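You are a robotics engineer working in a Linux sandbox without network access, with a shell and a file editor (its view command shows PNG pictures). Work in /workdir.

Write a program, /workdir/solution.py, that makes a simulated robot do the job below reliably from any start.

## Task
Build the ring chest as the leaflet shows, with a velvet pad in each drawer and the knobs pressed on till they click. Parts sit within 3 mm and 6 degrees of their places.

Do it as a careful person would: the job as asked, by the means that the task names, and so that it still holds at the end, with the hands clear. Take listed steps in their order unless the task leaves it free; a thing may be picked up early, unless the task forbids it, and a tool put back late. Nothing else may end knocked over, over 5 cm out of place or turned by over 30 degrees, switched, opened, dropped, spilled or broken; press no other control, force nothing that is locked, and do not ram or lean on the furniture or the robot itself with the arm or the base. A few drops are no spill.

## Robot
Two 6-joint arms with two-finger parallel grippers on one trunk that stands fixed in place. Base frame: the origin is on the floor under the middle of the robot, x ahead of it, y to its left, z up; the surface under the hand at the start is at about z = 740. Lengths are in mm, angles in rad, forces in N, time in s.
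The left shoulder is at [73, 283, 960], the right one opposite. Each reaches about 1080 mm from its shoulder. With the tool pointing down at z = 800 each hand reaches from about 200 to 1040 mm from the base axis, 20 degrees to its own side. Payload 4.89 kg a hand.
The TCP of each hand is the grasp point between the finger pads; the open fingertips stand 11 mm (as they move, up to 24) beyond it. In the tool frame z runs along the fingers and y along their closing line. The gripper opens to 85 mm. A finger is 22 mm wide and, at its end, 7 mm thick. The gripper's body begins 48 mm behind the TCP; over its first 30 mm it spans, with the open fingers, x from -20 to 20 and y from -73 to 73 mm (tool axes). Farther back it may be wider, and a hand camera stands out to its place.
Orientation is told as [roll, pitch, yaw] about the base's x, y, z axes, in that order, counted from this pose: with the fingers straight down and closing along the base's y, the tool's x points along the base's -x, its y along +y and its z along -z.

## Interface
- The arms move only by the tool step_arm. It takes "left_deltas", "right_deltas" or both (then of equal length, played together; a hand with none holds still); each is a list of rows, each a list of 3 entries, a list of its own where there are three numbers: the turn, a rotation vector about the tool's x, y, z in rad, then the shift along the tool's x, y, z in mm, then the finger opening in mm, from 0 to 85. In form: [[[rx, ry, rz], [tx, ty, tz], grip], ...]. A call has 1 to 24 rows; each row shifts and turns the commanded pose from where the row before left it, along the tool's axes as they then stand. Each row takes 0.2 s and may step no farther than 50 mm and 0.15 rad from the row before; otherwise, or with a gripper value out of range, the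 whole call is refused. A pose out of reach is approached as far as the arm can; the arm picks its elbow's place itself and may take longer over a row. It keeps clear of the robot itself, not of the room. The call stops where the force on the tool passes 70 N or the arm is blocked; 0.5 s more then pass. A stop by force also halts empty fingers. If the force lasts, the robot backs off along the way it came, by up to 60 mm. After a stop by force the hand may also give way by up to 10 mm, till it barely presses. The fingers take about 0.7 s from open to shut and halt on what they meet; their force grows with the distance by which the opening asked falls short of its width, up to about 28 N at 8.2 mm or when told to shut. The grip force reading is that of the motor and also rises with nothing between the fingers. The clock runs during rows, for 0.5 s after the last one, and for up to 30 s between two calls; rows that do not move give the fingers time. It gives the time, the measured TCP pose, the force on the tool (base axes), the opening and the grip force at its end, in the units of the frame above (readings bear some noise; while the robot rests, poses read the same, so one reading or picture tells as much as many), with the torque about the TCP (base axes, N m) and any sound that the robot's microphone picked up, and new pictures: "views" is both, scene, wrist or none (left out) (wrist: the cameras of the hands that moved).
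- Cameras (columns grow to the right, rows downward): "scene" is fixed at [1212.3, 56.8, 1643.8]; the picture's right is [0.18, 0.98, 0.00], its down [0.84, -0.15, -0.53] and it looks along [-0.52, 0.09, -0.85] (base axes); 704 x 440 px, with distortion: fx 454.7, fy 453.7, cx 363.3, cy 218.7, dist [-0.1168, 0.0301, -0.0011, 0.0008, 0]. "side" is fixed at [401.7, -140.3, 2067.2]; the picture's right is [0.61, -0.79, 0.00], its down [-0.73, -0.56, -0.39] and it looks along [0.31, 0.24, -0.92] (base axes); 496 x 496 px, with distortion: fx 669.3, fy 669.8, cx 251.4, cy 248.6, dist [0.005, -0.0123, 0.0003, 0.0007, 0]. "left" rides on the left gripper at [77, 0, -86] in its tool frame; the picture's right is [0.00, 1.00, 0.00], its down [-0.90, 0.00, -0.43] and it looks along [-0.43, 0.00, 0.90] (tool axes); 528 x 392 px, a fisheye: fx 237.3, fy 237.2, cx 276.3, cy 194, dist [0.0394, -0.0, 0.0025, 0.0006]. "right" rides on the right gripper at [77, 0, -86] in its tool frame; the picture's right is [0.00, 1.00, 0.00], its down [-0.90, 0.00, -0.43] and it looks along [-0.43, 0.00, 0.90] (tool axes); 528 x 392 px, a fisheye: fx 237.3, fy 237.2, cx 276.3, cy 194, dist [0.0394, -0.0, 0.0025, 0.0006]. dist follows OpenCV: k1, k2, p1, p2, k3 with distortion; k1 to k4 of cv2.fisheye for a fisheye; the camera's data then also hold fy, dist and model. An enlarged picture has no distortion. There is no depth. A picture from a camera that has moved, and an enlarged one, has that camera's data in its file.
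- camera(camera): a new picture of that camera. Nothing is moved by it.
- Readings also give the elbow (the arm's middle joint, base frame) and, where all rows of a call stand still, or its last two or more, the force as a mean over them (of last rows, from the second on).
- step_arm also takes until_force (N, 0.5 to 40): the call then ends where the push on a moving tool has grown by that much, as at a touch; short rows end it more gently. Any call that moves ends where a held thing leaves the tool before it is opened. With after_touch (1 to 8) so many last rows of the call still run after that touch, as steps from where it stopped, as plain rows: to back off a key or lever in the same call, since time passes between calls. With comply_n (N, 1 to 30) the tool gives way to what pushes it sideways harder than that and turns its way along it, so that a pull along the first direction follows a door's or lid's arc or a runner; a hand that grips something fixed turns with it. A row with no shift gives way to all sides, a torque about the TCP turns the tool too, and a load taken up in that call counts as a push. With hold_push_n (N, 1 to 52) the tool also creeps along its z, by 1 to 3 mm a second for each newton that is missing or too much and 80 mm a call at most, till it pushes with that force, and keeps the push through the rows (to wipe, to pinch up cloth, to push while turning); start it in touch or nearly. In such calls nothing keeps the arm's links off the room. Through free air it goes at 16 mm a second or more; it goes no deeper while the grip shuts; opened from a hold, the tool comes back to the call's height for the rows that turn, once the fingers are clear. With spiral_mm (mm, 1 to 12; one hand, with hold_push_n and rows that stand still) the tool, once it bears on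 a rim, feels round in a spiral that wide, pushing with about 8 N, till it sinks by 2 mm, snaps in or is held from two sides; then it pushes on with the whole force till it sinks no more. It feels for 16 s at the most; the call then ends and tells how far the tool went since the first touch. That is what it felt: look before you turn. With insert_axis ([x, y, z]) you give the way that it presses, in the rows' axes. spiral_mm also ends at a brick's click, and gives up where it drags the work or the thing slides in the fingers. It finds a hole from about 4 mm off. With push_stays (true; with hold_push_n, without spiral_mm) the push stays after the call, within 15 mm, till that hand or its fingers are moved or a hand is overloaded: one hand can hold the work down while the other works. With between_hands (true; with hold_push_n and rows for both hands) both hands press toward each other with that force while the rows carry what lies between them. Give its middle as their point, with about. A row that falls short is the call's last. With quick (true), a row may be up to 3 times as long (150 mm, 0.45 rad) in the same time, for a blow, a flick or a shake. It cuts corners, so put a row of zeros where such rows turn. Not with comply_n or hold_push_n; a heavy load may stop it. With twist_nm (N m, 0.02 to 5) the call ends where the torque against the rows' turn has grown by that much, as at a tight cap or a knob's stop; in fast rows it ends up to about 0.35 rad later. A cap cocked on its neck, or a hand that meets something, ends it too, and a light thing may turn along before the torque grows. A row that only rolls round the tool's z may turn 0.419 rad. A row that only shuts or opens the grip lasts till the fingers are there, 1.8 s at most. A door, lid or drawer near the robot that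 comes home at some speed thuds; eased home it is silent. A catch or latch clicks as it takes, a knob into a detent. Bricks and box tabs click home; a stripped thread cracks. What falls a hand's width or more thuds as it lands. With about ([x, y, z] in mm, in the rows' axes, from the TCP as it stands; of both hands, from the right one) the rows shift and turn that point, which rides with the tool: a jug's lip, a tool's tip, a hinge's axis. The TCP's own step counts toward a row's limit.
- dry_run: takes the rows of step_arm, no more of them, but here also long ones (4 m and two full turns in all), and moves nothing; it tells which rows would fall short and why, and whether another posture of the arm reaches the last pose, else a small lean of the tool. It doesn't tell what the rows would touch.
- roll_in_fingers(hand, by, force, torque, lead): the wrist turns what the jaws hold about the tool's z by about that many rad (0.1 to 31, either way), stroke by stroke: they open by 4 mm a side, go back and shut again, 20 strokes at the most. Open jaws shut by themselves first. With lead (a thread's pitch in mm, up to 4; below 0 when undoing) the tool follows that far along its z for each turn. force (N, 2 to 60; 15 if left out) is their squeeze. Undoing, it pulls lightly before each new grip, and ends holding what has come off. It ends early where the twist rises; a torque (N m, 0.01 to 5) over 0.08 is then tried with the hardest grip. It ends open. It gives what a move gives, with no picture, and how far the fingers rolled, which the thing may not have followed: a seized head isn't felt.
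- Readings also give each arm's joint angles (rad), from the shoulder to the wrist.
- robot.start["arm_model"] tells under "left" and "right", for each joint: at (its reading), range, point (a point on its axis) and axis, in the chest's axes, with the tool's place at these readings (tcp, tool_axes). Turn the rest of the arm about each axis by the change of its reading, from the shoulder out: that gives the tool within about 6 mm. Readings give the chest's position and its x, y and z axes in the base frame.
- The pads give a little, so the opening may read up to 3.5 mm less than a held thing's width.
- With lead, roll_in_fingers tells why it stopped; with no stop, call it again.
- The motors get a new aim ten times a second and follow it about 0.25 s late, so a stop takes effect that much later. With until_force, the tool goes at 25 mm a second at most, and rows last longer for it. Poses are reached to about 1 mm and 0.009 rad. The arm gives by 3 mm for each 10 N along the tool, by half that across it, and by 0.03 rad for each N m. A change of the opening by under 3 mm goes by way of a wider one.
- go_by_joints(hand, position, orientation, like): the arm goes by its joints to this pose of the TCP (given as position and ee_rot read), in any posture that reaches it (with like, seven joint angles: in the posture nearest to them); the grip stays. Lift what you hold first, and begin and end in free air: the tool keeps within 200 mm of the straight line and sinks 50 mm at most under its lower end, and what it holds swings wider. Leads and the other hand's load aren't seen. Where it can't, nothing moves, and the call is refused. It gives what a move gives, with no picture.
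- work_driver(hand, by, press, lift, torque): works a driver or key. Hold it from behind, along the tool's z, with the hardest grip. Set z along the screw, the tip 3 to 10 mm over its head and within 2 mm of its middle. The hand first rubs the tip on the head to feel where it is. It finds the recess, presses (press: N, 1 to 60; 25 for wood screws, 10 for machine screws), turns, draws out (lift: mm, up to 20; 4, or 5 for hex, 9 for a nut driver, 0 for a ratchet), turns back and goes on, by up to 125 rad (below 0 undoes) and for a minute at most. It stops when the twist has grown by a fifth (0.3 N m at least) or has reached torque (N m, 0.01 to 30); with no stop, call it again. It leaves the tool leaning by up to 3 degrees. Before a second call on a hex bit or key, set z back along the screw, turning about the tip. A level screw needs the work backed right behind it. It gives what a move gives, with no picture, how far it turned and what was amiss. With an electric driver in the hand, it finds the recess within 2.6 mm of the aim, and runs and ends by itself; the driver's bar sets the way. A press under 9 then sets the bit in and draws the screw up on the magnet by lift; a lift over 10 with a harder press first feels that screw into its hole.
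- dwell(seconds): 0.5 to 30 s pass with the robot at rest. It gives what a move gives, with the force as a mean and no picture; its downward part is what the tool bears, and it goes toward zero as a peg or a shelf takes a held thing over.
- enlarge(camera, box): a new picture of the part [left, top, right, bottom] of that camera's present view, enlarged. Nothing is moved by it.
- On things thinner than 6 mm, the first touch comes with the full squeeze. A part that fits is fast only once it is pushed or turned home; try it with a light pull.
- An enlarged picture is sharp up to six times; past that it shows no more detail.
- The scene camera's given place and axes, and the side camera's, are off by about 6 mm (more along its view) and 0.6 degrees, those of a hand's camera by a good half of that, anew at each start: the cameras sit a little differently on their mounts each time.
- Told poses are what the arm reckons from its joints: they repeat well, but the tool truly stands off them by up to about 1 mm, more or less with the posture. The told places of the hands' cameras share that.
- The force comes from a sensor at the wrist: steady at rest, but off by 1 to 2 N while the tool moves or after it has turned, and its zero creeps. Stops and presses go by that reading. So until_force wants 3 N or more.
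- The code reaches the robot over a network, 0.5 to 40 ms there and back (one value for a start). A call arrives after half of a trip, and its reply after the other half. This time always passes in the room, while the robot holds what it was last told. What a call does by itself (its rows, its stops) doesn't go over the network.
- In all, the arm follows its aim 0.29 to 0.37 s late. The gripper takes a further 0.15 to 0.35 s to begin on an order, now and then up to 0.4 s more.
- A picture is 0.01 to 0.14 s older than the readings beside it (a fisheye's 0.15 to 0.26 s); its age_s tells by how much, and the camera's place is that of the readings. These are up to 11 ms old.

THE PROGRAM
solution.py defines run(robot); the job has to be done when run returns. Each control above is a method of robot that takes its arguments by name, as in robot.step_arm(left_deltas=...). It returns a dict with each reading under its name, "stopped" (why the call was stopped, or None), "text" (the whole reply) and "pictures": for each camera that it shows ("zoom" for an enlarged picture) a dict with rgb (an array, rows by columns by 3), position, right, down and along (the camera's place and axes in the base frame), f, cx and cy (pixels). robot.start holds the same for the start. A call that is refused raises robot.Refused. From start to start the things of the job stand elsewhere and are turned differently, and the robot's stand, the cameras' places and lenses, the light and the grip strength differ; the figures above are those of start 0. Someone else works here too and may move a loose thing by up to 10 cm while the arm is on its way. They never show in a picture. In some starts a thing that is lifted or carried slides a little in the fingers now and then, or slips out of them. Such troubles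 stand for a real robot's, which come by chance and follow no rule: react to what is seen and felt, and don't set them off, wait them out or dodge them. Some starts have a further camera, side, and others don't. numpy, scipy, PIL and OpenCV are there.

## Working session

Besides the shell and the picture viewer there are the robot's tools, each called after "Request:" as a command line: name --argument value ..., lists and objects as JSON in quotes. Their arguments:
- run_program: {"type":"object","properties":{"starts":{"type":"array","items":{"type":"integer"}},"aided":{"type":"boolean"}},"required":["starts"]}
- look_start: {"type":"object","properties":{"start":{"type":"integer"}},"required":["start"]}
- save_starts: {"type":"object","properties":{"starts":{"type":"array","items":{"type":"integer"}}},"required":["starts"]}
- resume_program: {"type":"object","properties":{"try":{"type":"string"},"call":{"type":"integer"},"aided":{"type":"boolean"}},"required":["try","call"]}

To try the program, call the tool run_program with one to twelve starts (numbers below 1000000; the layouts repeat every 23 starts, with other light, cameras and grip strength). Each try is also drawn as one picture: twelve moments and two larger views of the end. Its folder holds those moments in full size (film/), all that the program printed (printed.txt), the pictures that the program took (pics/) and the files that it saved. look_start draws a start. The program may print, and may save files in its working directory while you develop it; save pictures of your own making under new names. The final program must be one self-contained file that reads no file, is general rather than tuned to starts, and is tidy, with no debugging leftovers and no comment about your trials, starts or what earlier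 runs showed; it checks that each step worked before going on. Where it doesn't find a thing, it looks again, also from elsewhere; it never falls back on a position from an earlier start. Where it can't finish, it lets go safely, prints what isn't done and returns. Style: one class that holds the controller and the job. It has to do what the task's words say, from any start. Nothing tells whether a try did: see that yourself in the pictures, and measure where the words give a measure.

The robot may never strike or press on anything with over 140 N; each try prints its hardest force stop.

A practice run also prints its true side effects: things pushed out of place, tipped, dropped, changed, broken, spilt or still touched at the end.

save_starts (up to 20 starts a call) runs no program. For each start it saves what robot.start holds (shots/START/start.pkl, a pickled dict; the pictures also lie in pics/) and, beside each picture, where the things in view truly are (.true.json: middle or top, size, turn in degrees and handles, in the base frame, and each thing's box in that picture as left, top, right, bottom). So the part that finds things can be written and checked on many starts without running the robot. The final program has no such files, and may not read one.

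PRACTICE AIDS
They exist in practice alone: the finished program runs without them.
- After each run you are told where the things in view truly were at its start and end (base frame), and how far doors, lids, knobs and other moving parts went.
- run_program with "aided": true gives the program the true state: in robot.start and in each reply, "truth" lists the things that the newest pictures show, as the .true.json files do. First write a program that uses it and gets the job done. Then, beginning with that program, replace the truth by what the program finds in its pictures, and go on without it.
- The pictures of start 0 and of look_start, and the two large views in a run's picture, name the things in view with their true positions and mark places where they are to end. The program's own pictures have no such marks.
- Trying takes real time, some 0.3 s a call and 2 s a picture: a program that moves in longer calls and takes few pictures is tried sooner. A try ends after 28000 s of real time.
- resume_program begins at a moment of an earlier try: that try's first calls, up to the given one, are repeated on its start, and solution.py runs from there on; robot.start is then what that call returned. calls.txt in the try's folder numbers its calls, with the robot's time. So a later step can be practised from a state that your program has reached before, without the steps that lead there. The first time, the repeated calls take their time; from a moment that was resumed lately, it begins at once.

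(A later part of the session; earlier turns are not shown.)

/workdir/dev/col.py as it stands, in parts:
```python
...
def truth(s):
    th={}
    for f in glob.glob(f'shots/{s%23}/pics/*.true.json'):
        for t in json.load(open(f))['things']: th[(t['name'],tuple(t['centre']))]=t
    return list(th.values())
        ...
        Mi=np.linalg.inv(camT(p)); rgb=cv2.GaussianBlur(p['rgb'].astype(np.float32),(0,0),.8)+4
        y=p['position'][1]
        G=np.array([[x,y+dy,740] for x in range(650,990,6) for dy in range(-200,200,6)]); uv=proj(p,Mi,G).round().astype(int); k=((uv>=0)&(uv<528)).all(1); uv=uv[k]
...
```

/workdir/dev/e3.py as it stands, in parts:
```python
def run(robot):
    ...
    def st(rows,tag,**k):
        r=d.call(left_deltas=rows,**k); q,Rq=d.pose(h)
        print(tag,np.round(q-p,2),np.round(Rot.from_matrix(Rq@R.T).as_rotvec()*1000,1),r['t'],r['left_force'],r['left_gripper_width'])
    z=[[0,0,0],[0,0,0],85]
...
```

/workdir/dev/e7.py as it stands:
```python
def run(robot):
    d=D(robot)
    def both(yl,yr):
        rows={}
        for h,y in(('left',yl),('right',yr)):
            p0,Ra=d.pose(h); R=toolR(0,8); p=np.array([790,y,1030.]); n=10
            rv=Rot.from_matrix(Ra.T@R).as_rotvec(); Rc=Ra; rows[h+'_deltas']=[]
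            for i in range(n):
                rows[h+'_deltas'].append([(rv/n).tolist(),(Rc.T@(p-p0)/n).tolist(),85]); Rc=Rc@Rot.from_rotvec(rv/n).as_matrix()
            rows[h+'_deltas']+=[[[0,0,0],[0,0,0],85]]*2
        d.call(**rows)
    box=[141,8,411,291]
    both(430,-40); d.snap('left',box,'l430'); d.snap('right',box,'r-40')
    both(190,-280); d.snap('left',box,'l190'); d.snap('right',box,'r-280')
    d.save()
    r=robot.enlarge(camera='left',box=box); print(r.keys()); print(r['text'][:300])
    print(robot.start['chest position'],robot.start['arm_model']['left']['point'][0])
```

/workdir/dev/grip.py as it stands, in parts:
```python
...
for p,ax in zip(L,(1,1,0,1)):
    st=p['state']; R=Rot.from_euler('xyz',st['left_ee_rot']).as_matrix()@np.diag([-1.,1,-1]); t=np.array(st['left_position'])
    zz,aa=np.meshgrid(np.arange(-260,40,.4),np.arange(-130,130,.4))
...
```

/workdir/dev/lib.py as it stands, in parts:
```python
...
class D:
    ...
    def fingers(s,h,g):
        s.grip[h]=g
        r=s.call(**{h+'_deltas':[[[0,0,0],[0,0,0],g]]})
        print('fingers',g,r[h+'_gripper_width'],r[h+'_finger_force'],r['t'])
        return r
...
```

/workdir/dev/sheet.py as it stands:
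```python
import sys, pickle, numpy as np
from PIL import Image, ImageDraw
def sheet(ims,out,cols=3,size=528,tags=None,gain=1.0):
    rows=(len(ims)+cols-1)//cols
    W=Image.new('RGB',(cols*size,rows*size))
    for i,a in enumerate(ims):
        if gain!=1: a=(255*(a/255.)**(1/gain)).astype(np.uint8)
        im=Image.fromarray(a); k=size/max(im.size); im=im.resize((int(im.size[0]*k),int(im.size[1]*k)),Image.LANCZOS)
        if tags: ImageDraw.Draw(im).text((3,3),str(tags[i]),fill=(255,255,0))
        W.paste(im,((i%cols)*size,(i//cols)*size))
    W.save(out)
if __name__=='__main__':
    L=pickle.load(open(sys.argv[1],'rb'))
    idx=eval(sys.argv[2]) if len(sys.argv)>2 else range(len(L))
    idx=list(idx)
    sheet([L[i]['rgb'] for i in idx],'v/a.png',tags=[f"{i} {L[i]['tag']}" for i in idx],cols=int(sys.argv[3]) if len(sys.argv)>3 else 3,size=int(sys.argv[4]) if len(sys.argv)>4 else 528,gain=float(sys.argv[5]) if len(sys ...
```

Request:
run_program --starts '[12,13,14,15,16,17,18,19,20,21,22,7]'

```text
start 12: the program ran to its end; ended at 6 s after 7 calls; force stops 0; side effects: none; picture: runs/010_start12/film.png
truly, at the start (base frame, mm): ring chest case middle [850.0, 226.0, 796.0], turned 1.0 degrees; ring drawer middle [676.0, 277.0, 755.0], turned -122.0 degrees; velvet ring pad middle [875.0, 15.0, 751.0], turned -95.0 degrees; ring drawer middle [699.0, 379.0, 755.0], turned -101.0 degrees; velvet ring pad middle [699.0, -248.0, 751.0], turned -53.0 degrees; ring drawer middle [973.0, 345.0, 755.0], turned -122.0 degrees; velvet ring pad middle [718.0, -135.0, 751.0], turned 72.0 degrees; brass drawer knob middle [772.0, 45.0, 748.0], turned -66.0 degrees; brass drawer knob middle [892.0, -109.0, 748.0], turned 168.0 degrees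; brass drawer knob middle [873.0, -201.0, 748.0], turned 123.0 degrees
truly, at the end (base frame, mm): ring chest case middle [850.0, 226.0, 796.0], turned 1.0 degrees; ring drawer middle [676.0, 277.0, 755.0], turned -122.0 degrees; velvet ring pad middle [875.0, 15.0, 751.0], turned -95.0 degrees; ring drawer middle [699.0, 379.0, 755.0], turned -101.0 degrees; velvet ring pad middle [699.0, -248.0, 751.0], turned -53.0 degrees; ring drawer middle [973.0, 345.0, 755.0], turned -122.0 degrees; velvet ring pad middle [718.0, -135.0, 751.0], turned 72.0 degrees; brass drawer knob middle [772.0, 45.0, 748.0], turned -66.0 degrees; brass drawer knob middle [892.0, -109.0, 748.0], turned 168.0 degrees; brass drawer knob middle [873.0, -201.0, 748.0], turned 123.0 degrees; leaflet middle [1160.0, 182.0, 873.0], turned -91.0 degrees
snap l430 (528, 528, 3) 332.1 264.6 366.3 [ 0.5527  0.0054 -0.8334] 1.4
snap r-40 (528, 528, 3) 332.1 264.6 366.3 [ 5.511e-01  8.000e-04 -8.344e-01] 1.0
snap l190 (528, 528, 3) 332.1 264.6 366.3 [ 0.5524  0.     -0.8336] 1.65
snap r-280 (528, 528, 3) 332.1 264.6 366.3 [ 0.5513  0.0011 -0.8344] 0.98
dict_keys(['stopped', 'text', '1.40 times; it has an f, cx and cy of its own', 'pictures'])
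1.40 times; it has an f, cx and cy of its own
[0.0, -0.0, 959.9] [60.0, 420.0, 0.0]

start 13: the program ran to its end; ended at 6 s after 7 calls; force stops 0; side effects: none; picture: runs/010_start13/film.png
truly, at the start (base frame, mm): ring chest case middle [808.0, 36.0, 796.0], turned -26.0 degrees; ring drawer middle [842.0, 220.0, 755.0], turned -88.0 degrees; velvet ring pad middle [945.0, -208.0, 751.0], turned -59.0 degrees; ring drawer middle [858.0, 434.0, 755.0], turned -75.0 degrees; velvet ring pad middle [949.0, -38.0, 751.0], turned -73.0 degrees; ring drawer middle [761.0, 325.0, 755.0], turned -54.0 degrees; velvet ring pad middle [694.0, -210.0, 751.0], turned 102.0 degrees; brass drawer knob middle [748.0, 193.0, 748.0], turned -62.0 degrees; brass drawer knob middle [745.0, -105.0, 748.0], turned 89.0 degrees; brass drawer knob middle [862.0, -78.0, 748.0], turned 143.0 degrees
truly, at the end (base frame, mm): ring chest case middle [808.0, 36.0, 796.0], turned -26.0 degrees; ring drawer middle [842.0, 220.0, 755.0], turned -88.0 degrees; velvet ring pad middle [945.0, -208.0, 751.0], turned -59.0 degrees; ring drawer middle [858.0, 434.0, 755.0], turned -75.0 degrees; velvet ring pad middle [949.0, -38.0, 751.0], turned -73.0 degrees; ring drawer middle [761.0, 325.0, 755.0], turned -54.0 degrees; velvet ring pad middle [694.0, -210.0, 751.0], turned 102.0 degrees; brass drawer knob middle [748.0, 193.0, 748.0], turned -62.0 degrees; brass drawer knob middle [745.0, -105.0, 748.0], turned 89.0 degrees; brass drawer knob middle [862.0, -78.0, 748.0], turned 143.0 degrees; leaflet middle [1125.0, 77.0, 873.0], turned -85.0 degrees
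snap l430 (528, 528, 3) 332.1 264.6 366.3 [ 0.5518  0.001  -0.8339] 1.38
snap r-40 (528, 528, 3) 332.1 264.6 366.3 [ 0.5498  0.0018 -0.8353] 1.13
snap l190 (528, 528, 3) 332.1 264.6 366.3 [ 0.5475 -0.0019 -0.8369] 1.8
snap r-280 (528, 528, 3) 332.1 264.6 366.3 [ 0.5494  0.0024 -0.8355] 1.12
dict_keys(['stopped', 'text', '1.40 times; it has an f, cx and cy of its own', 'pictures'])
1.40 times; it has an f, cx and cy of its own
[-0.1, 0.1, 959.9] [60.0, 420.0, 0.0]

start 14: the program ran to its end; ended at 6 s after 7 calls; force stops 0; side effects: none; picture: runs/010_start14/film.png
truly, at the start (base frame, mm): ring chest case middle [920.0, 308.0, 796.0], turned 160.0 degrees; ring drawer middle [678.0, 339.0, 755.0], turned -96.0 degrees; velvet ring pad middle [929.0, 179.0, 751.0], turned -141.0 degrees; ring drawer middle [759.0, 506.0, 755.0], turned -101.0 degrees; velvet ring pad middle [737.0, -169.0, 751.0], turned -143.0 degrees; ring drawer middle [940.0, 428.0, 755.0], turned -80.0 degrees; velvet ring pad middle [736.0, 121.0, 751.0], turned -94.0 degrees; brass drawer knob middle [860.0, 226.0, 748.0], turned -47.0 degrees; brass drawer knob middle [781.0, 245.0, 748.0], turned 166.0 degrees; brass drawer knob middle [745.0, -2.0, 748.0], turned -23.0 degrees
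truly, at the end (base frame, mm): ring chest case middle [920.0, 308.0, 796.0], turned 160.0 degrees; ring drawer middle [678.0, 339.0, 755.0], turned -96.0 degrees; velvet ring pad middle [929.0, 179.0, 751.0], turned -141.0 degrees; ring drawer middle [759.0, 506.0, 755.0], turned -101.0 degrees; velvet ring pad middle [737.0, -169.0, 751.0], turned -143.0 degrees; ring drawer middle [940.0, 428.0, 755.0], turned -80.0 degrees; velvet ring pad middle [736.0, 121.0, 751.0], turned -94.0 degrees; brass drawer knob middle [860.0, 226.0, 748.0], turned -47.0 degrees; brass drawer knob middle [781.0, 245.0, 748.0], turned 166.0 degrees; brass drawer knob middle [745.0, -2.0, 748.0], turned -23.0 degrees; leaflet middle [1165.0, 226.0, 873.0], turned -85.0 degrees
snap l430 (528, 528, 3) 332.1 264.6 366.3 [ 5.503e-01 -8.000e-04 -8.350e-01] 1.37
snap r-40 (528, 528, 3) 332.1 264.6 366.3 [ 0.5497 -0.0039 -0.8354] 1.04
snap l190 (528, 528, 3) 332.1 264.6 366.3 [ 0.553  -0.005  -0.8331] 1.67
snap r-280 (528, 528, 3) 332.1 264.6 366.3 [ 0.5521  0.0011 -0.8338] 1.19
dict_keys(['stopped', 'text', '1.40 times; it has an f, cx and cy of its own', 'pictures'])
1.40 times; it has an f, cx and cy of its own
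[-0.0, 0.2, 960.0] [60.0, 420.0, 0.0]

start 15: the program ran to its end; ended at 6 s after 7 calls; force stops 0; side effects: none; picture: runs/010_start15/film.png
truly, at the start (base frame, mm): ring chest case middle [877.0, 71.0, 796.0], turned 99.0 degrees; ring drawer middle [751.0, 133.0, 755.0], turned -59.0 degrees; velvet ring pad middle [711.0, -127.0, 751.0], turned 15.0 degrees; ring drawer middle [749.0, 320.0, 755.0], turned -85.0 degrees; velvet ring pad middle [757.0, -14.0, 751.0], turned -16.0 degrees; ring drawer middle [897.0, 193.0, 755.0], turned -87.0 degrees; velvet ring pad middle [670.0, -342.0, 751.0], turned 56.0 degrees; brass drawer knob middle [808.0, -82.0, 748.0], turned -54.0 degrees; brass drawer knob middle [858.0, -72.0, 748.0], turned 165.0 degrees; brass drawer knob middle [972.0, -94.0, 748.0], turned 24.0 degrees
truly, at the end (base frame, mm): ring chest case middle [877.0, 71.0, 796.0], turned 99.0 degrees; ring drawer middle [751.0, 133.0, 755.0], turned -59.0 degrees; velvet ring pad middle [711.0, -127.0, 751.0], turned 15.0 degrees; ring drawer middle [749.0, 320.0, 755.0], turned -85.0 degrees; velvet ring pad middle [757.0, -14.0, 751.0], turned -16.0 degrees; ring drawer middle [897.0, 193.0, 755.0], turned -87.0 degrees; velvet ring pad middle [670.0, -342.0, 751.0], turned 56.0 degrees; brass drawer knob middle [808.0, -82.0, 748.0], turned -54.0 degrees; brass drawer knob middle [858.0, -72.0, 748.0], turned 165.0 degrees; brass drawer knob middle [972.0, -94.0, 748.0], turned 24.0 degrees; leaflet middle [1145.0, -2.0, 873.0], turned -85.0 degrees
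snap l430 (528, 528, 3) 332.1 264.6 366.3 [ 0.5495 -0.0026 -0.8355] 1.45
snap r-40 (528, 528, 3) 332.1 264.6 366.3 [ 0.5496 -0.0043 -0.8354] 1.16
snap l190 (528, 528, 3) 332.1 264.6 366.3 [ 0.5538  0.0013 -0.8326] 1.82
snap r-280 (528, 528, 3) 332.1 264.6 366.3 [ 0.5526  0.003  -0.8334] 1.05
dict_keys(['stopped', 'text', '1.40 times; it has an f, cx and cy of its own', 'pictures'])
1.40 times; it has an f, cx and cy of its own
[-0.0, -0.1, 960.2] [60.0, 420.0, 0.0]

start 16: the program ran to its end; ended at 6 s after 7 calls; force stops 0; side effects: none; picture: runs/010_start16/film.png
truly, at the start (base frame, mm): ring chest case middle [895.0, 214.0, 796.0], turned 75.0 degrees; ring drawer middle [687.0, 162.0, 755.0], turned -56.0 degrees; velvet ring pad middle [874.0, 99.0, 751.0], turned -86.0 degrees; ring drawer middle [841.0, 455.0, 755.0], turned -102.0 degrees; velvet ring pad middle [693.0, -106.0, 751.0], turned 70.0 degrees; ring drawer middle [934.0, 327.0, 755.0], turned -83.0 degrees; velvet ring pad middle [825.0, -259.0, 751.0], turned 102.0 degrees; brass drawer knob middle [824.0, -123.0, 748.0], turned 25.0 degrees; brass drawer knob middle [703.0, 34.0, 748.0], turned -144.0 degrees; brass drawer knob middle [798.0, -24.0, 748.0], turned 60.0 degrees
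truly, at the end (base frame, mm): ring chest case middle [895.0, 214.0, 796.0], turned 75.0 degrees; ring drawer middle [687.0, 162.0, 755.0], turned -56.0 degrees; velvet ring pad middle [874.0, 99.0, 751.0], turned -86.0 degrees; ring drawer middle [841.0, 455.0, 755.0], turned -102.0 degrees; velvet ring pad middle [693.0, -106.0, 751.0], turned 70.0 degrees; ring drawer middle [934.0, 327.0, 755.0], turned -83.0 degrees; velvet ring pad middle [825.0, -259.0, 751.0], turned 102.0 degrees; brass drawer knob middle [824.0, -123.0, 748.0], turned 25.0 degrees; brass drawer knob middle [703.0, 34.0, 748.0], turned -144.0 degrees; brass drawer knob middle [798.0, -24.0, 748.0], turned 60.0 degrees; leaflet middle [1132.0, 45.0, 873.0], turned -100.0 degrees
snap l430 (528, 528, 3) 332.1 264.6 366.3 [ 0.5482  0.0046 -0.8364] 1.5
snap r-40 (528, 528, 3) 332.1 264.6 366.3 [ 0.5525  0.0011 -0.8335] 0.98
snap l190 (528, 528, 3) 332.1 264.6 366.3 [ 5.526e-01 -7.000e-04 -8.335e-01] 1.67
snap r-280 (528, 528, 3) 332.1 264.6 366.3 [ 0.5528  0.0011 -0.8333] 1.52
dict_keys(['stopped', 'text', '1.40 times; it has an f, cx and cy of its own', 'pictures'])
1.40 times; it has an f, cx and cy of its own
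[-0.0, 0.0, 959.9] [60.0, 420.0, 0.0]

start 17: the program ran to its end; ended at 6 s after 7 calls; force stops 0; side effects: none; picture: runs/010_start17/film.png
truly, at the start (base frame, mm): ring chest case middle [804.0, -37.0, 796.0], turned 12.0 degrees; ring drawer middle [754.0, 249.0, 755.0], turned -69.0 degrees; velvet ring pad middle [690.0, -120.0, 751.0], turned 168.0 degrees; ring drawer middle [803.0, 415.0, 755.0], turned -127.0 degrees; velvet ring pad middle [943.0, -168.0, 751.0], turned 7.0 degrees; ring drawer middle [927.0, 199.0, 755.0], turned -117.0 degrees; velvet ring pad middle [717.0, -297.0, 751.0], turned -171.0 degrees; brass drawer knob middle [946.0, 127.0, 748.0], turned -79.0 degrees; brass drawer knob middle [897.0, 72.0, 748.0], turned 78.0 degrees; brass drawer knob middle [720.0, -50.0, 748.0], turned 173.0 degrees
truly, at the end (base frame, mm): ring chest case middle [804.0, -37.0, 796.0], turned 12.0 degrees; ring drawer middle [754.0, 249.0, 755.0], turned -69.0 degrees; velvet ring pad middle [690.0, -120.0, 751.0], turned 168.0 degrees; ring drawer middle [803.0, 415.0, 755.0], turned -127.0 degrees; velvet ring pad middle [943.0, -168.0, 751.0], turned 7.0 degrees; ring drawer middle [927.0, 199.0, 755.0], turned -117.0 degrees; velvet ring pad middle [717.0, -297.0, 751.0], turned -171.0 degrees; brass drawer knob middle [946.0, 127.0, 748.0], turned -79.0 degrees; brass drawer knob middle [897.0, 72.0, 748.0], turned 78.0 degrees; brass drawer knob middle [720.0, -50.0, 748.0], turned 173.0 degrees; leaflet middle [1147.0, 10.0, 873.0], turned -87.0 degrees
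snap l430 (528, 528, 3) 332.1 264.6 366.3 [ 0.5481 -0.0011 -0.8364] 1.4
snap r-40 (528, 528, 3) 332.1 264.6 366.3 [ 5.542e-01 -1.000e-04 -8.324e-01] 1.05
snap l190 (528, 528, 3) 332.1 264.6 366.3 [ 0.5575  0.0021 -0.8301] 1.95
snap r-280 (528, 528, 3) 332.1 264.6 366.3 [ 0.5541  0.     -0.8325] 1.23
dict_keys(['stopped', 'text', '1.40 times; it has an f, cx and cy of its own', 'pictures'])
1.40 times; it has an f, cx and cy of its own
[0.1, -0.0, 960.1] [60.0, 420.0, 0.0]

start 18: the program ran to its end; ended at 6 s after 7 calls; force stops 0; side effects: none; picture: runs/010_start18/film.png
truly, at the start (base frame, mm): ring chest case middle [862.0, 108.0, 796.0], turned 29.0 degrees; ring drawer middle [694.0, 319.0, 755.0], turned -106.0 degrees; velvet ring pad middle [715.0, 227.0, 751.0], turned -73.0 degrees; ring drawer middle [700.0, 427.0, 755.0], turned -58.0 degrees; velvet ring pad middle [719.0, 60.0, 751.0], turned 114.0 degrees; ring drawer middle [936.0, 337.0, 755.0], turned -89.0 degrees; velvet ring pad middle [849.0, -116.0, 751.0], turned 147.0 degrees; brass drawer knob middle [881.0, -28.0, 748.0], turned 60.0 degrees; brass drawer knob middle [649.0, -138.0, 748.0], turned 142.0 degrees; brass drawer knob middle [934.0, -137.0, 748.0], turned -111.0 degrees
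truly, at the end (base frame, mm): ring chest case middle [862.0, 108.0, 796.0], turned 29.0 degrees; ring drawer middle [694.0, 319.0, 755.0], turned -106.0 degrees; velvet ring pad middle [715.0, 227.0, 751.0], turned -73.0 degrees; ring drawer middle [700.0, 427.0, 755.0], turned -58.0 degrees; velvet ring pad middle [719.0, 60.0, 751.0], turned 114.0 degrees; ring drawer middle [936.0, 337.0, 755.0], turned -89.0 degrees; velvet ring pad middle [849.0, -116.0, 751.0], turned 147.0 degrees; brass drawer knob middle [881.0, -28.0, 748.0], turned 60.0 degrees; brass drawer knob middle [649.0, -138.0, 748.0], turned 142.0 degrees; brass drawer knob middle [934.0, -137.0, 748.0], turned -111.0 degrees; leaflet middle [1126.0, 144.0, 873.0], turned -91.0 degrees
snap l430 (528, 528, 3) 332.1 264.6 366.3 [ 0.5513 -0.0051 -0.8343] 1.61
snap r-40 (528, 528, 3) 332.1 264.6 366.3 [ 0.5497 -0.0042 -0.8354] 1.06
snap l190 (528, 528, 3) 332.1 264.6 366.3 [ 0.5503  0.0014 -0.835 ] 1.98
snap r-280 (528, 528, 3) 332.1 264.6 366.3 [ 5.521e-01  5.000e-04 -8.337e-01] 1.31
dict_keys(['stopped', 'text', '1.40 times; it has an f, cx and cy of its own', 'pictures'])
1.40 times; it has an f, cx and cy of its own
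[-0.1, 0.0, 959.9] [60.0, 420.0, 0.0]

start 19: the program ran to its end; ended at 6 s after 7 calls; force stops 0; side effects: none; picture: runs/010_start19/film.png
truly, at the start (base frame, mm): ring chest case middle [843.0, 260.0, 796.0], turned 46.0 degrees; ring drawer middle [794.0, 374.0, 755.0], turned -86.0 degrees; velvet ring pad middle [781.0, 15.0, 751.0], turned -124.0 degrees; ring drawer middle [705.0, 471.0, 755.0], turned -89.0 degrees; velvet ring pad middle [824.0, -93.0, 751.0], turned 125.0 degrees; ring drawer middle [910.0, 376.0, 755.0], turned -104.0 degrees; velvet ring pad middle [893.0, 67.0, 751.0], turned 31.0 degrees; brass drawer knob middle [756.0, 149.0, 748.0], turned -172.0 degrees; brass drawer knob middle [718.0, 218.0, 748.0], turned 106.0 degrees; brass drawer knob middle [696.0, -81.0, 748.0], turned 99.0 degrees
truly, at the end (base frame, mm): ring chest case middle [843.0, 260.0, 796.0], turned 46.0 degrees; ring drawer middle [794.0, 374.0, 755.0], turned -86.0 degrees; velvet ring pad middle [781.0, 15.0, 751.0], turned -124.0 degrees; ring drawer middle [705.0, 471.0, 755.0], turned -89.0 degrees; velvet ring pad middle [824.0, -93.0, 751.0], turned 125.0 degrees; ring drawer middle [910.0, 376.0, 755.0], turned -104.0 degrees; velvet ring pad middle [893.0, 67.0, 751.0], turned 31.0 degrees; brass drawer knob middle [756.0, 149.0, 748.0], turned -172.0 degrees; brass drawer knob middle [718.0, 218.0, 748.0], turned 106.0 degrees; brass drawer knob middle [696.0, -81.0, 748.0], turned 99.0 degrees; leaflet middle [1131.0, 293.0, 873.0], turned -79.0 degrees
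snap l430 (528, 528, 3) 332.1 264.6 366.3 [ 0.5499 -0.001  -0.8352] 1.48
snap r-40 (528, 528, 3) 332.1 264.6 366.3 [ 0.5507 -0.0039 -0.8347] 1.17
snap l190 (528, 528, 3) 332.1 264.6 366.3 [ 0.5544 -0.0014 -0.8323] 1.74
snap r-280 (528, 528, 3) 332.1 264.6 366.3 [ 0.551   0.0029 -0.8345] 0.87
dict_keys(['stopped', 'text', '1.40 times; it has an f, cx and cy of its own', 'pictures'])
1.40 times; it has an f, cx and cy of its own
[-0.1, -0.0, 959.9] [60.0, 420.0, 0.0]

start 20: the program ran to its end; ended at 6 s after 7 calls; force stops 0; side effects: none; picture: runs/010_start20/film.png
truly, at the start (base frame, mm): ring chest case middle [858.0, -160.0, 796.0], turned -84.0 degrees; ring drawer middle [701.0, 106.0, 755.0], turned -89.0 degrees; velvet ring pad middle [949.0, 74.0, 751.0], turned 72.0 degrees; ring drawer middle [693.0, 189.0, 755.0], turned -92.0 degrees; velvet ring pad middle [874.0, -40.0, 751.0], turned 19.0 degrees; ring drawer middle [812.0, 136.0, 755.0], turned -94.0 degrees; velvet ring pad middle [716.0, -239.0, 751.0], turned 92.0 degrees; brass drawer knob middle [784.0, -56.0, 748.0], turned 169.0 degrees; brass drawer knob middle [710.0, -65.0, 748.0], turned -84.0 degrees; brass drawer knob middle [886.0, -294.0, 748.0], turned 95.0 degrees
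truly, at the end (base frame, mm): ring chest case middle [858.0, -160.0, 796.0], turned -84.0 degrees; ring drawer middle [701.0, 106.0, 755.0], turned -89.0 degrees; velvet ring pad middle [949.0, 74.0, 751.0], turned 72.0 degrees; ring drawer middle [693.0, 189.0, 755.0], turned -92.0 degrees; velvet ring pad middle [874.0, -40.0, 751.0], turned 19.0 degrees; ring drawer middle [812.0, 136.0, 755.0], turned -94.0 degrees; velvet ring pad middle [716.0, -239.0, 751.0], turned 92.0 degrees; brass drawer knob middle [784.0, -56.0, 748.0], turned 169.0 degrees; brass drawer knob middle [710.0, -65.0, 748.0], turned -84.0 degrees; brass drawer knob middle [886.0, -294.0, 748.0], turned 95.0 degrees; leaflet middle [1121.0, -85.0, 873.0], turned -93.0 degrees
snap l430 (528, 528, 3) 332.1 264.6 366.3 [ 0.5504 -0.0019 -0.8348] 1.27
snap r-40 (528, 528, 3) 332.1 264.6 366.3 [ 0.5497 -0.0019 -0.8354] 0.98
snap l190 (528, 528, 3) 332.1 264.6 366.3 [ 0.5504  0.0049 -0.8349] 1.64
snap r-280 (528, 528, 3) 332.1 264.6 366.3 [ 0.5498 -0.002  -0.8353] 1.05
dict_keys(['stopped', 'text', '1.40 times; it has an f, cx and cy of its own', 'pictures'])
1.40 times; it has an f, cx and cy of its own
[-0.1, -0.1, 959.9] [60.0, 420.0, 0.0]

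start 21: the program ran to its end; ended at 6 s after 7 calls; force stops 0; side effects: none; picture: runs/010_start21/film.png
truly, at the start (base frame, mm): ring chest case middle [826.0, 63.0, 796.0], turned 12.0 degrees; ring drawer middle [870.0, 199.0, 755.0], turned -99.0 degrees; velvet ring pad middle [901.0, -195.0, 751.0], turned -109.0 degrees; ring drawer middle [729.0, 338.0, 755.0], turned -103.0 degrees; velvet ring pad middle [679.0, 166.0, 751.0], turned -173.0 degrees; ring drawer middle [875.0, 357.0, 755.0], turned -91.0 degrees; velvet ring pad middle [834.0, -75.0, 751.0], turned 55.0 degrees; brass drawer knob middle [920.0, 282.0, 748.0], turned 154.0 degrees; brass drawer knob middle [1015.0, 178.0, 748.0], turned 83.0 degrees; brass drawer knob middle [667.0, -5.0, 748.0], turned 104.0 degrees
truly, at the end (base frame, mm): ring chest case middle [826.0, 63.0, 796.0], turned 12.0 degrees; ring drawer middle [870.0, 199.0, 755.0], turned -99.0 degrees; velvet ring pad middle [901.0, -195.0, 751.0], turned -109.0 degrees; ring drawer middle [729.0, 338.0, 755.0], turned -103.0 degrees; velvet ring pad middle [679.0, 166.0, 751.0], turned -173.0 degrees; ring drawer middle [875.0, 357.0, 755.0], turned -91.0 degrees; velvet ring pad middle [834.0, -75.0, 751.0], turned 55.0 degrees; brass drawer knob middle [920.0, 282.0, 748.0], turned 154.0 degrees; brass drawer knob middle [1015.0, 178.0, 748.0], turned 83.0 degrees; brass drawer knob middle [667.0, -5.0, 748.0], turned 104.0 degrees; leaflet middle [1164.0, 171.0, 873.0], turned -86.0 degrees
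snap l430 (528, 528, 3) 332.1 264.6 366.3 [ 0.5496 -0.0058 -0.8354] 1.32
snap r-40 (528, 528, 3) 332.1 264.6 366.3 [ 0.5489  0.     -0.8359] 1.02
snap l190 (528, 528, 3) 332.1 264.6 366.3 [ 5.509e-01  7.000e-04 -8.346e-01] 1.67
snap r-280 (528, 528, 3) 332.1 264.6 366.3 [ 0.5535  0.0017 -0.8329] 0.93
dict_keys(['stopped', 'text', '1.40 times; it has an f, cx and cy of its own', 'pictures'])
1.40 times; it has an f, cx and cy of its own
[-0.1, 0.0, 960.1] [60.0, 420.0, 0.0]

start 22: the program ran to its end; ended at 6 s after 7 calls; force stops 0; side effects: none; picture: runs/010_start22/film.png
truly, at the start (base frame, mm): ring chest case middle [868.0, 180.0, 796.0], turned -148.0 degrees; ring drawer middle [684.0, 277.0, 755.0], turned -71.0 degrees; velvet ring pad middle [701.0, -93.0, 751.0], turned -170.0 degrees; ring drawer middle [777.0, 475.0, 755.0], turned -66.0 degrees; velvet ring pad middle [802.0, -194.0, 751.0], turned 127.0 degrees; ring drawer middle [942.0, 299.0, 755.0], turned -74.0 degrees; velvet ring pad middle [764.0, 45.0, 751.0], turned -167.0 degrees; brass drawer knob middle [764.0, 121.0, 748.0], turned -11.0 degrees; brass drawer knob middle [975.0, -160.0, 748.0], turned 119.0 degrees; brass drawer knob middle [851.0, -60.0, 748.0], turned -95.0 degrees
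truly, at the end (base frame, mm): ring chest case middle [868.0, 180.0, 796.0], turned -148.0 degrees; ring drawer middle [684.0, 277.0, 755.0], turned -71.0 degrees; velvet ring pad middle [701.0, -93.0, 751.0], turned -170.0 degrees; ring drawer middle [777.0, 475.0, 755.0], turned -66.0 degrees; velvet ring pad middle [802.0, -194.0, 751.0], turned 127.0 degrees; ring drawer middle [942.0, 299.0, 755.0], turned -74.0 degrees; velvet ring pad middle [764.0, 45.0, 751.0], turned -167.0 degrees; brass drawer knob middle [764.0, 121.0, 748.0], turned -11.0 degrees; brass drawer knob middle [975.0, -160.0, 748.0], turned 119.0 degrees; brass drawer knob middle [851.0, -60.0, 748.0], turned -95.0 degrees; leaflet middle [1142.0, 142.0, 873.0], turned -99.0 degrees
snap l430 (528, 528, 3) 332.1 264.6 366.3 [ 0.5511 -0.0043 -0.8344] 1.37
snap r-40 (528, 528, 3) 332.1 264.6 366.3 [ 0.5531  0.001  -0.8331] 1.17
snap l190 (528, 528, 3) 332.1 264.6 366.3 [ 0.551   0.0014 -0.8345] 1.77
snap r-280 (528, 528, 3) 332.1 264.6 366.3 [ 0.5537  0.001  -0.8327] 1.12
dict_keys(['stopped', 'text', '1.40 times; it has an f, cx and cy of its own', 'pictures'])
1.40 times; it has an f, cx and cy of its own
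[0.0, 0.0, 959.9] [60.0, 420.0, 0.0]

start 7: the program ran to its end; ended at 7 s after 7 calls; force stops 0; side effects: none; picture: runs/010_start7/film.png
truly, at the start (base frame, mm): ring chest case middle [855.0, 250.0, 796.0], turned 87.0 degrees; ring drawer middle [692.0, 293.0, 755.0], turned -97.0 degrees; velvet ring pad middle [890.0, 79.0, 751.0], turned 65.0 degrees; ring drawer middle [766.0, 399.0, 755.0], turned -101.0 degrees; velvet ring pad middle [827.0, -27.0, 751.0], turned 16.0 degrees; ring drawer middle [980.0, 433.0, 755.0], turned -117.0 degrees; velvet ring pad middle [690.0, 131.0, 751.0], turned 130.0 degrees; brass drawer knob middle [971.0, 281.0, 748.0], turned -154.0 degrees; brass drawer knob middle [754.0, -70.0, 748.0], turned 106.0 degrees; brass drawer knob middle [851.0, -167.0, 748.0], turned 51.0 degrees
truly, at the end (base frame, mm): ring chest case middle [855.0, 250.0, 796.0], turned 87.0 degrees; ring drawer middle [692.0, 293.0, 755.0], turned -97.0 degrees; velvet ring pad middle [890.0, 79.0, 751.0], turned 65.0 degrees; ring drawer middle [766.0, 399.0, 755.0], turned -101.0 degrees; velvet ring pad middle [827.0, -27.0, 751.0], turned 16.0 degrees; ring drawer middle [980.0, 433.0, 755.0], turned -117.0 degrees; velvet ring pad middle [690.0, 131.0, 751.0], turned 130.0 degrees; brass drawer knob middle [971.0, 281.0, 748.0], turned -154.0 degrees; brass drawer knob middle [754.0, -70.0, 748.0], turned 106.0 degrees; brass drawer knob middle [851.0, -167.0, 748.0], turned 51.0 degrees; leaflet middle [1120.0, 145.0, 873.0], turned -90.0 degrees
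snap l430 (528, 528, 3) 332.1 264.6 366.3 [ 0.5497 -0.0035 -0.8354] 1.37
snap r-40 (528, 528, 3) 332.1 264.6 366.3 [ 0.5507  0.001  -0.8347] 1.1
snap l190 (528, 528, 3) 332.1 264.6 366.3 [ 0.553   0.0025 -0.8332] 2.07
snap r-280 (528, 528, 3) 332.1 264.6 366.3 [ 0.5542 -0.0052 -0.8324] 1.69
dict_keys(['stopped', 'text', '1.40 times; it has an f, cx and cy of its own', 'pictures'])
1.40 times; it has an f, cx and cy of its own
[-0.1, -0.1, 960.1] [60.0, 420.0, 0.0]
```

```bash
cd /workdir; python3 - <<'E'
import sys; sys.path.insert(0,'dev')
from sheet import *
ims=[];tags=[]
for s in (21,14,7):
    L=pickle.load(open(f'runs/010_start{s}/log.pkl','rb'))
    for i in (0,2,1,3): ims.append(L[i]['rgb'][::-1,::-1]); tags.append(f"{s} {L[i]['tag']}")
sheet(ims,'v/a.png',4,420,tags)
E
```

```text
(no output)
```

View /workdir/v/a.png

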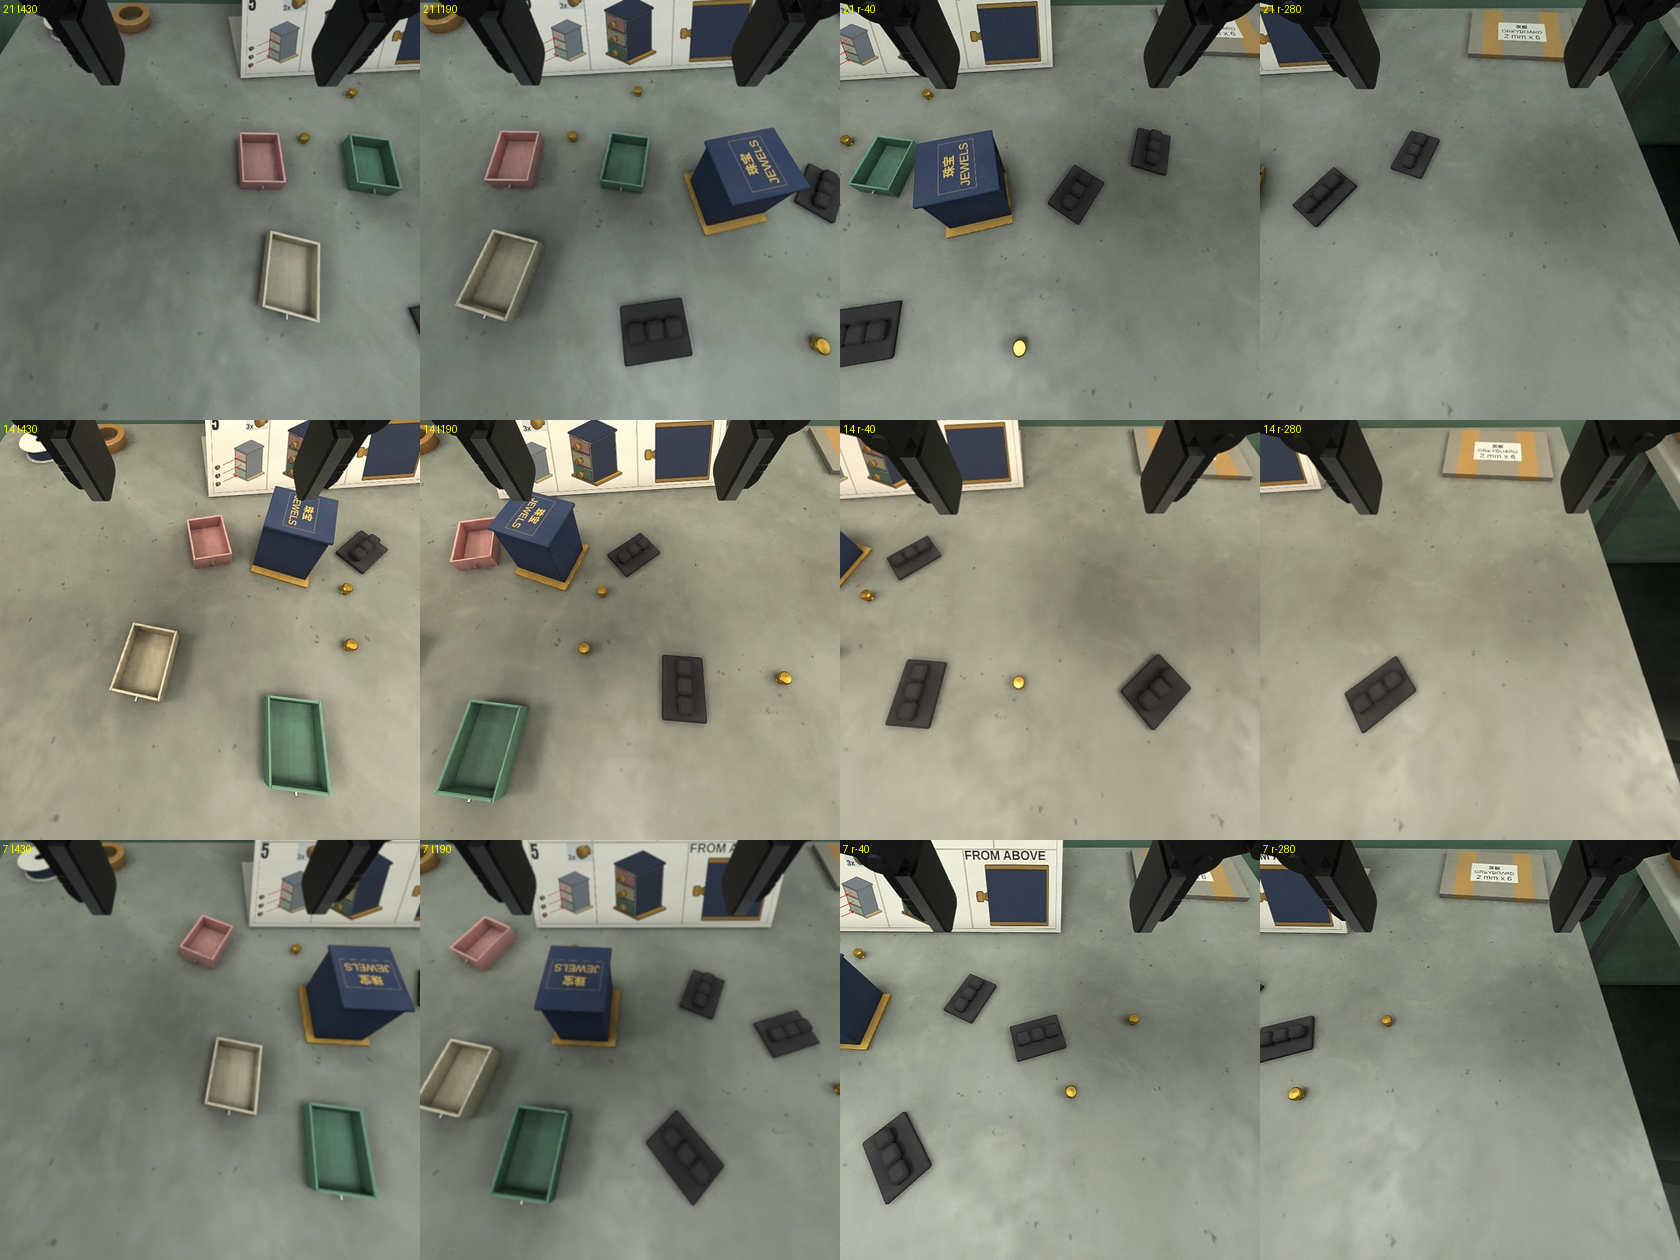

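```bash
mkdir -p /workdir/src; cd /workdir; cat > src/main.py <<'E'
"""Builds the ring chest: a pad in each drawer, the drawers in the case, the knobs on.

Poses are 4 x 4 matrices in mm, angles in degrees. A part's origin is the middle of its
underside, and its x points from the front to the back. A hand's origin is its TCP, its y
the closing line and its z the way back to the wrist. A block is a box, given as the map
from the cube -1..1 onto it.
"""
import itertools

import cv2
import numpy as np
from numpy.linalg import inv, norm
from scipy.spatial import ConvexHull
from scipy.spatial.transform import Rotation


def frame(x=0.0, y=0.0, z=0.0, heading=0.0, tilt=0.0, roll=0.0):
    """A pose, or an array of poses. A positive tilt lifts the x axis."""
    values = np.stack(np.broadcast_arrays(x, y, z, roll, np.negative(tilt), heading), -1)
    flat = values.reshape(-1, 6).astype(float)
    poses = np.tile(np.eye(4), (len(flat), 1, 1))
    poses[:, :3, :3] = Rotation.from_euler("xyz", flat[:, 3:], degrees=True).as_matrix()
    poses[:, :3, 3] = flat[:, :3]
    return poses.reshape(values.shape[:-1] + (4, 4))


def coordinates(pose):
    """The arguments of frame that give this pose."""
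    roll, pitch, heading = Rotation.from_matrix(pose[:3, :3]).as_euler("xyz", degrees=True)
    return np.array([*pose[:3, 3], heading, -pitch, roll])


def twist(motion):
    """The pose made by a rotation vector in rad and a shift."""
    pose = np.eye(4)
    pose[:3, :3] = Rotation.from_rotvec(motion[:3]).as_matrix()
    pose[:3, 3] = motion[3:]
    return pose


def turn_of(pose):
    return Rotation.from_matrix(pose[:3, :3]).as_rotvec()


def apply(pose, points):
    return points @ np.swapaxes(pose[..., :3, :3], -1, -2) + pose[..., None, :3, 3]


def unit(vectors):
    return vectors / (norm(vectors, axis=-1, keepdims=True) + 1e-12)


def block(x0, x1, y0, y1, z0, z1):
    box = np.diag([abs(x1 - x0) / 2, abs(y1 - y0) / 2, abs(z1 - z0) / 2, 1.0])
    box[:3, 3] = (x0 + x1) / 2, (y0 + y1) / 2, (z0 + z1) / 2
    return box


def swell(blocks, margin):
    grown = np.array(blocks, float).reshape(-1, 4, 4)
    grown[:, :3, :3] *= 1 + margin / norm(grown[:, :3, :3], axis=1, keepdims=True)
    return grown


def gap(first, second):
    """A lower bound of the distance between two sets of blocks, at most 20 mm."""
    first, second = np.reshape(first, (-1, 4, 4)), np.reshape(second, (-1, 4, 4))
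    apart = second[None, :, :3, 3] - first[:, None, :3, 3]
    spans = abs(first[:, None, :3, :3]).sum(3) + abs(second[None, :, :3, :3]).sum(3)
    i, j = np.nonzero((abs(apart) - spans).max(2) < 20)
    a, b = first[i, :3, :3], second[j, :3, :3]
    rows_a, rows_b = a.swapaxes(1, 2), b.swapaxes(1, 2)
    skew = np.cross(rows_a[:, :, None], rows_b[:, None]).reshape(-1, 9, 3)
    axes = unit(np.concatenate([rows_a, rows_b, skew], 1))
    free = abs(axes @ apart[i, j, :, None])[..., 0] - abs(axes @ a).sum(2) - abs(axes @ b).sum(2)
    return free.max(1).min(initial=20.0)


def hidden(eye, points, blocks):
    """Which points lie in or behind one of the blocks."""
    into = inv(blocks)
    start = apply(into, eye[None])
    ray = apply(into, points) - start + 1e-12
    low, high = (-1 - start) / ray, (1 - start) / ray
    enter, leave = np.minimum(low, high).max(2), np.maximum(low, high).min(2)
    return ((enter < leave) & (enter < 1) & (leave > 0)).any(0)


def slab(x0, x1, y0, y1, z0, z1, bevel):
    """The corners of a box with bevelled edges."""
    box = block(x0, x1, y0, y1, z0, z1)
    return np.vstack([box[:3, 3] + CUBE * (box.diagonal()[:3] - bevel * (1 - axis))
                      for axis in np.eye(3)])


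def lathe(*profile):
    """The corners of a solid of revolution, from pairs of radius and height."""
    angles = np.linspace(0, 2 * np.pi, 36, endpoint=False)
    return np.array([[r * np.cos(a), r * np.sin(a), z] for r, z in profile for a in angles])


CUBE = np.array(list(itertools.product((-1.0, 1.0), repeat=3)))
TOOL = np.diag([-1.0, 1.0, -1.0, 1.0])
SIDES = {"left": 1, "right": -1}
OTHER = {"left": "right", "right": "left"}

# The leaflet's drawers from the bottom up, and each one's place in the case.
SLOTS = {"green": frame(-4.1, 0, 6.0), "cream": frame(-4.1, 0, 40.4), "pink": frame(-4.1, 0, 74.8)}
PAD_SEAT = frame(z=3.0)
KNOB_SEAT = frame(-39.0, 0, 15.0, tilt=90)
LID_TOP = 111.2

WALL = ((0, 3), (2.5, 3), (2.5, 29), (1.5, 30), (0, 30))
SOLIDS = {
    "case": [slab(-43.5, 43.5, -43, 43, 0, 6, 1), slab(-43.5, 40.5, -37, 37, 106.2, LID_TOP, 1),
             slab(-43.5, 34.9, -32.7, -29.7, 6, 106.2, 0.5),
             slab(-43.5, 34.9, 29.7, 32.7, 6, 106.2, 0.5),
             slab(34.9, 37.9, -32.7, 32.7, 6, 106.2, 0.5),
             slab(-43.5, 34.9, -29.7, 29.7, 37.4, 40.4, 0.5),
             slab(-43.5, 34.9, -29.7, 29.7, 71.8, 74.8, 0.5)],
    "drawer": [slab(-39, 39, -29, 29, 0, 3, 0.5)]
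    + [np.array([(x, s * (29 - d), z) for x in (-39, 39) for d, z in WALL]) for s in (-1, 1)]
    + [np.array([(s * (39 - d), y, z) for y in (-26.5, 26.5) for d, z in WALL]) for s in (-1, 1)]
    + [apply(KNOB_SEAT, lathe((2, 0), (2, 5), (1, 6)))],
    "pad": [slab(-35.7, 35.7, -25.7, 25.7, 0, 7, 1.6)]
    + [slab(x - 9.75, x + 9.75, -9, 9, 5.3, 22, 3.4) for x in (-20, 0, 20)],
    "knob": [lathe((6, 0), (6, 1.55), (4.6, 2.55)), lathe((4.6, 2.55), (4.6, 5)),
             lathe((4.6, 5), (7.5, 7), (7.5, 14), (6, 15.55))],
}
BULK = {
    "case": np.array([block(-43.5, 43.5, -43, 43, 0, 6), block(-43.5, 40.5, -37, 37, 6, LID_TOP)]),
    "drawer": np.array([block(-39, 39, -29, 29, 0, 30), block(-45, -39, -2, 2, 13, 17)]),
    "pad": np.array([block(-35.7, 35.7, -25.7, 25.7, 0, 7), block(-30, 30, -9, 9, 7, 22)]),
    "knob": np.array([block(-7.5, 7.5, -7.5, 7.5, 0, 15.6)]),
}

# For each kind of part: the width that is gripped, and the opening on the way to it.
WIDTHS = {"case": (74, 85), "drawer": (58, 68), "pad": (18, 32), "knob": (15, 28)}
# Hand poses in the part's frame.
DRAWER_GRIPS = [frame(-27.1, 0, 25.0, tilt=25), frame(-28.7, 0, 25.1, tilt=33)]
GRIPS = {
    "case": [frame(heading=h) @ frame(0, 0, 108.7, tilt=t) for t in (0, 15, 30, 42) for h in (0, 180)],
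    "drawer": DRAWER_GRIPS + [frame(heading=h) @ frame(-t / 5, 0, 25, tilt=t)
                              for t in (0, 25) for h in (0, 180)],
    "pad": [frame(0, 0, 33), frame(-4.4, 0, 34.8, tilt=12), frame(-9.5, 0, 35.4, tilt=24),
            frame(4.4, 0, 34.8, tilt=-12)],
    "knob": [frame(11.3, 0, 26.4, tilt=-50)],
}
# Turns about a part's own z that leave it the same.
SYMMETRY = {"case": [0], "drawer": [0], "pad": [0, 180], "knob": range(0, 360, 15)}

# How far a fit may turn (rad) and shift (mm) a part, as standard deviations.
ON_TABLE = np.array([1e-6, 1e-6, 0.3, 10, 10, 1e-4])
UPRIGHT = np.array([0.002, 0.002, 0.3, 10, 10, 1.0])
IN_HAND = np.array([0.02, 0.3, 0.02, 5, 0.5, 5])
IN_SLOT = np.array([0.001, 0.001, 0.01, 5, 0.7, 0.3])

HOVER = 70.0
MARGIN = 4.0


class ChestBuilder:
    """The two arms, what their cameras have found, and the steps of the leaflet."""

    def __init__(self, robot):
        self.robot = robot
        self.reading = dict(robot.start)
        self.aim = {hand: self.pose(hand) for hand in SIDES}
        self.opening = {hand: 85.0 for hand in SIDES}
        self.level = {hand: 740.0 for hand in SIDES}
        self.mount, self.base = {}, {}
        for hand in SIDES:
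            picture = robot.start["pictures"][hand]
            camera = np.eye(4)
            axes = np.transpose([picture[key] for key in ("right", "down", "along")])
            camera[:3, :3] = Rotation.from_matrix(axes).as_matrix()
            camera[:3, 3] = picture["position"]
            self.mount[hand] = inv(self.pose(hand)) @ camera
            self.base[hand] = np.add(robot.start["chest position"],
                                     robot.start["arm_model"][hand]["point"][0])
        self.edges = {kind: self.edge_model(solids) for kind, solids in SOLIDS.items()}
        self.calibrated = set()
        self.parts = {}
        self.held = {}
        self.leaflet = np.zeros((0, 4, 4))
        self.table = None
        self.worker = None
        self.holding_case = False
        self.lined, self.shelved, self.knobbed = [], [], []

    # ------------------------------------------------------------------ the job

    def run(self):
        steps = []
        for colour in SLOTS:
            steps.append((f"the pad in the {colour} drawer", self.line_drawer, colour))
            steps.append((f"the {colour} drawer in the case", self.shelve_drawer, colour))
        steps += [(f"the knob on the {colour} drawer", self.mount_knob, colour) for colour in SLOTS]
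        for number, (_, action, colour) in enumerate(steps):
            if not self.attempt(action, colour):
                print("Not done:", "; ".join(step[0] for step in steps[number:]))
                return

    def attempt(self, action, colour):
        """Looks the table over and does one step, starting afresh when something goes wrong."""
        for _ in range(4):
            try:
                self.survey()
                self.calibrate()
                action(colour)
                self.withdraw()
                return True
            except (RuntimeError, self.robot.Refused) as trouble:
                print("Trouble:", trouble)
                self.withdraw()
        return False

    def line_drawer(self, colour):
        """Lowers a pad into the drawer."""
        if colour in self.lined:
            return
        seats = self.part(colour) @ PAD_SEAT @ frame(heading=SYMMETRY["pad"])

        def seat_for(hand, grip):
            for seat in seats:
                poses = frame(z=[0, 35, HOVER]) @ seat @ grip
                if self.is_clear(hand, poses, WIDTHS["pad"][0] + 5, skip=[colour]):
                    return seat
            return None

        hand = self.fetch(self.nearest("pad", seats[0]), GRIPS["pad"],
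                          lambda hand, grip: seat_for(hand, grip) is not None)
        seat = seat_for(hand, inv(self.held[hand][1]))
        if seat is None:
            raise RuntimeError("the pad can't be brought to the drawer")
        seat = inv(self.parts[colour]) @ seat
        self.travel(hand, self.carrying(hand, self.parts[colour] @ seat @ frame(z=35)), over=[colour])
        view = self.look(hand, self.bulk(colour), self.load(hand))
        self.check_held(hand, view)
        drawer = self.locate(colour, view)
        self.settle(hand, drawer @ seat @ frame(z=31), [0, 0, 4])
        self.move(hand, [frame(z=-32) @ self.aim[hand]], pace=4, until_force=4)
        height = (inv(drawer @ seat) @ self.pose(hand) @ self.held[hand][1])[2, 3]
        if height > 2:
            self.move(hand, [frame(z=38 - height) @ self.aim[hand]])
            raise RuntimeError(f"the pad stopped {height:.0f} mm above the drawer's floor")
        self.release(hand, WIDTHS["pad"][0] + 5)
        self.move(hand, [frame(z=HOVER) @ self.aim[hand]])
        view = self.look(hand, self.bulk(colour))
        self.check_lining(colour, self.locate(colour, view), view)
        self.lined.append(colour)

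    def check_lining(self, colour, drawer, view):
        seat = drawer @ PAD_SEAT
        walls = drawer @ np.array([block(-39, -36.5, -29, 29, 0, 30), block(36.5, 39, -29, 29, 0, 30),
                                   block(-39, 39, -29, -26.5, 0, 30), block(-39, 39, 26.5, 29, 0, 30)])
        pad, match = self.fit("pad", seat, [view], [0.05, 0.05, 0.01, 0.7, 0.7, 3], 2, walls, seat)
        if match < 0.4 or abs((inv(seat) @ pad)[2, 3]) > 2.5:
            raise RuntimeError(f"no pad is seen lying in the {colour} drawer")

    def shelve_drawer(self, colour):
        """Slides the drawer into its slot and pushes it home."""
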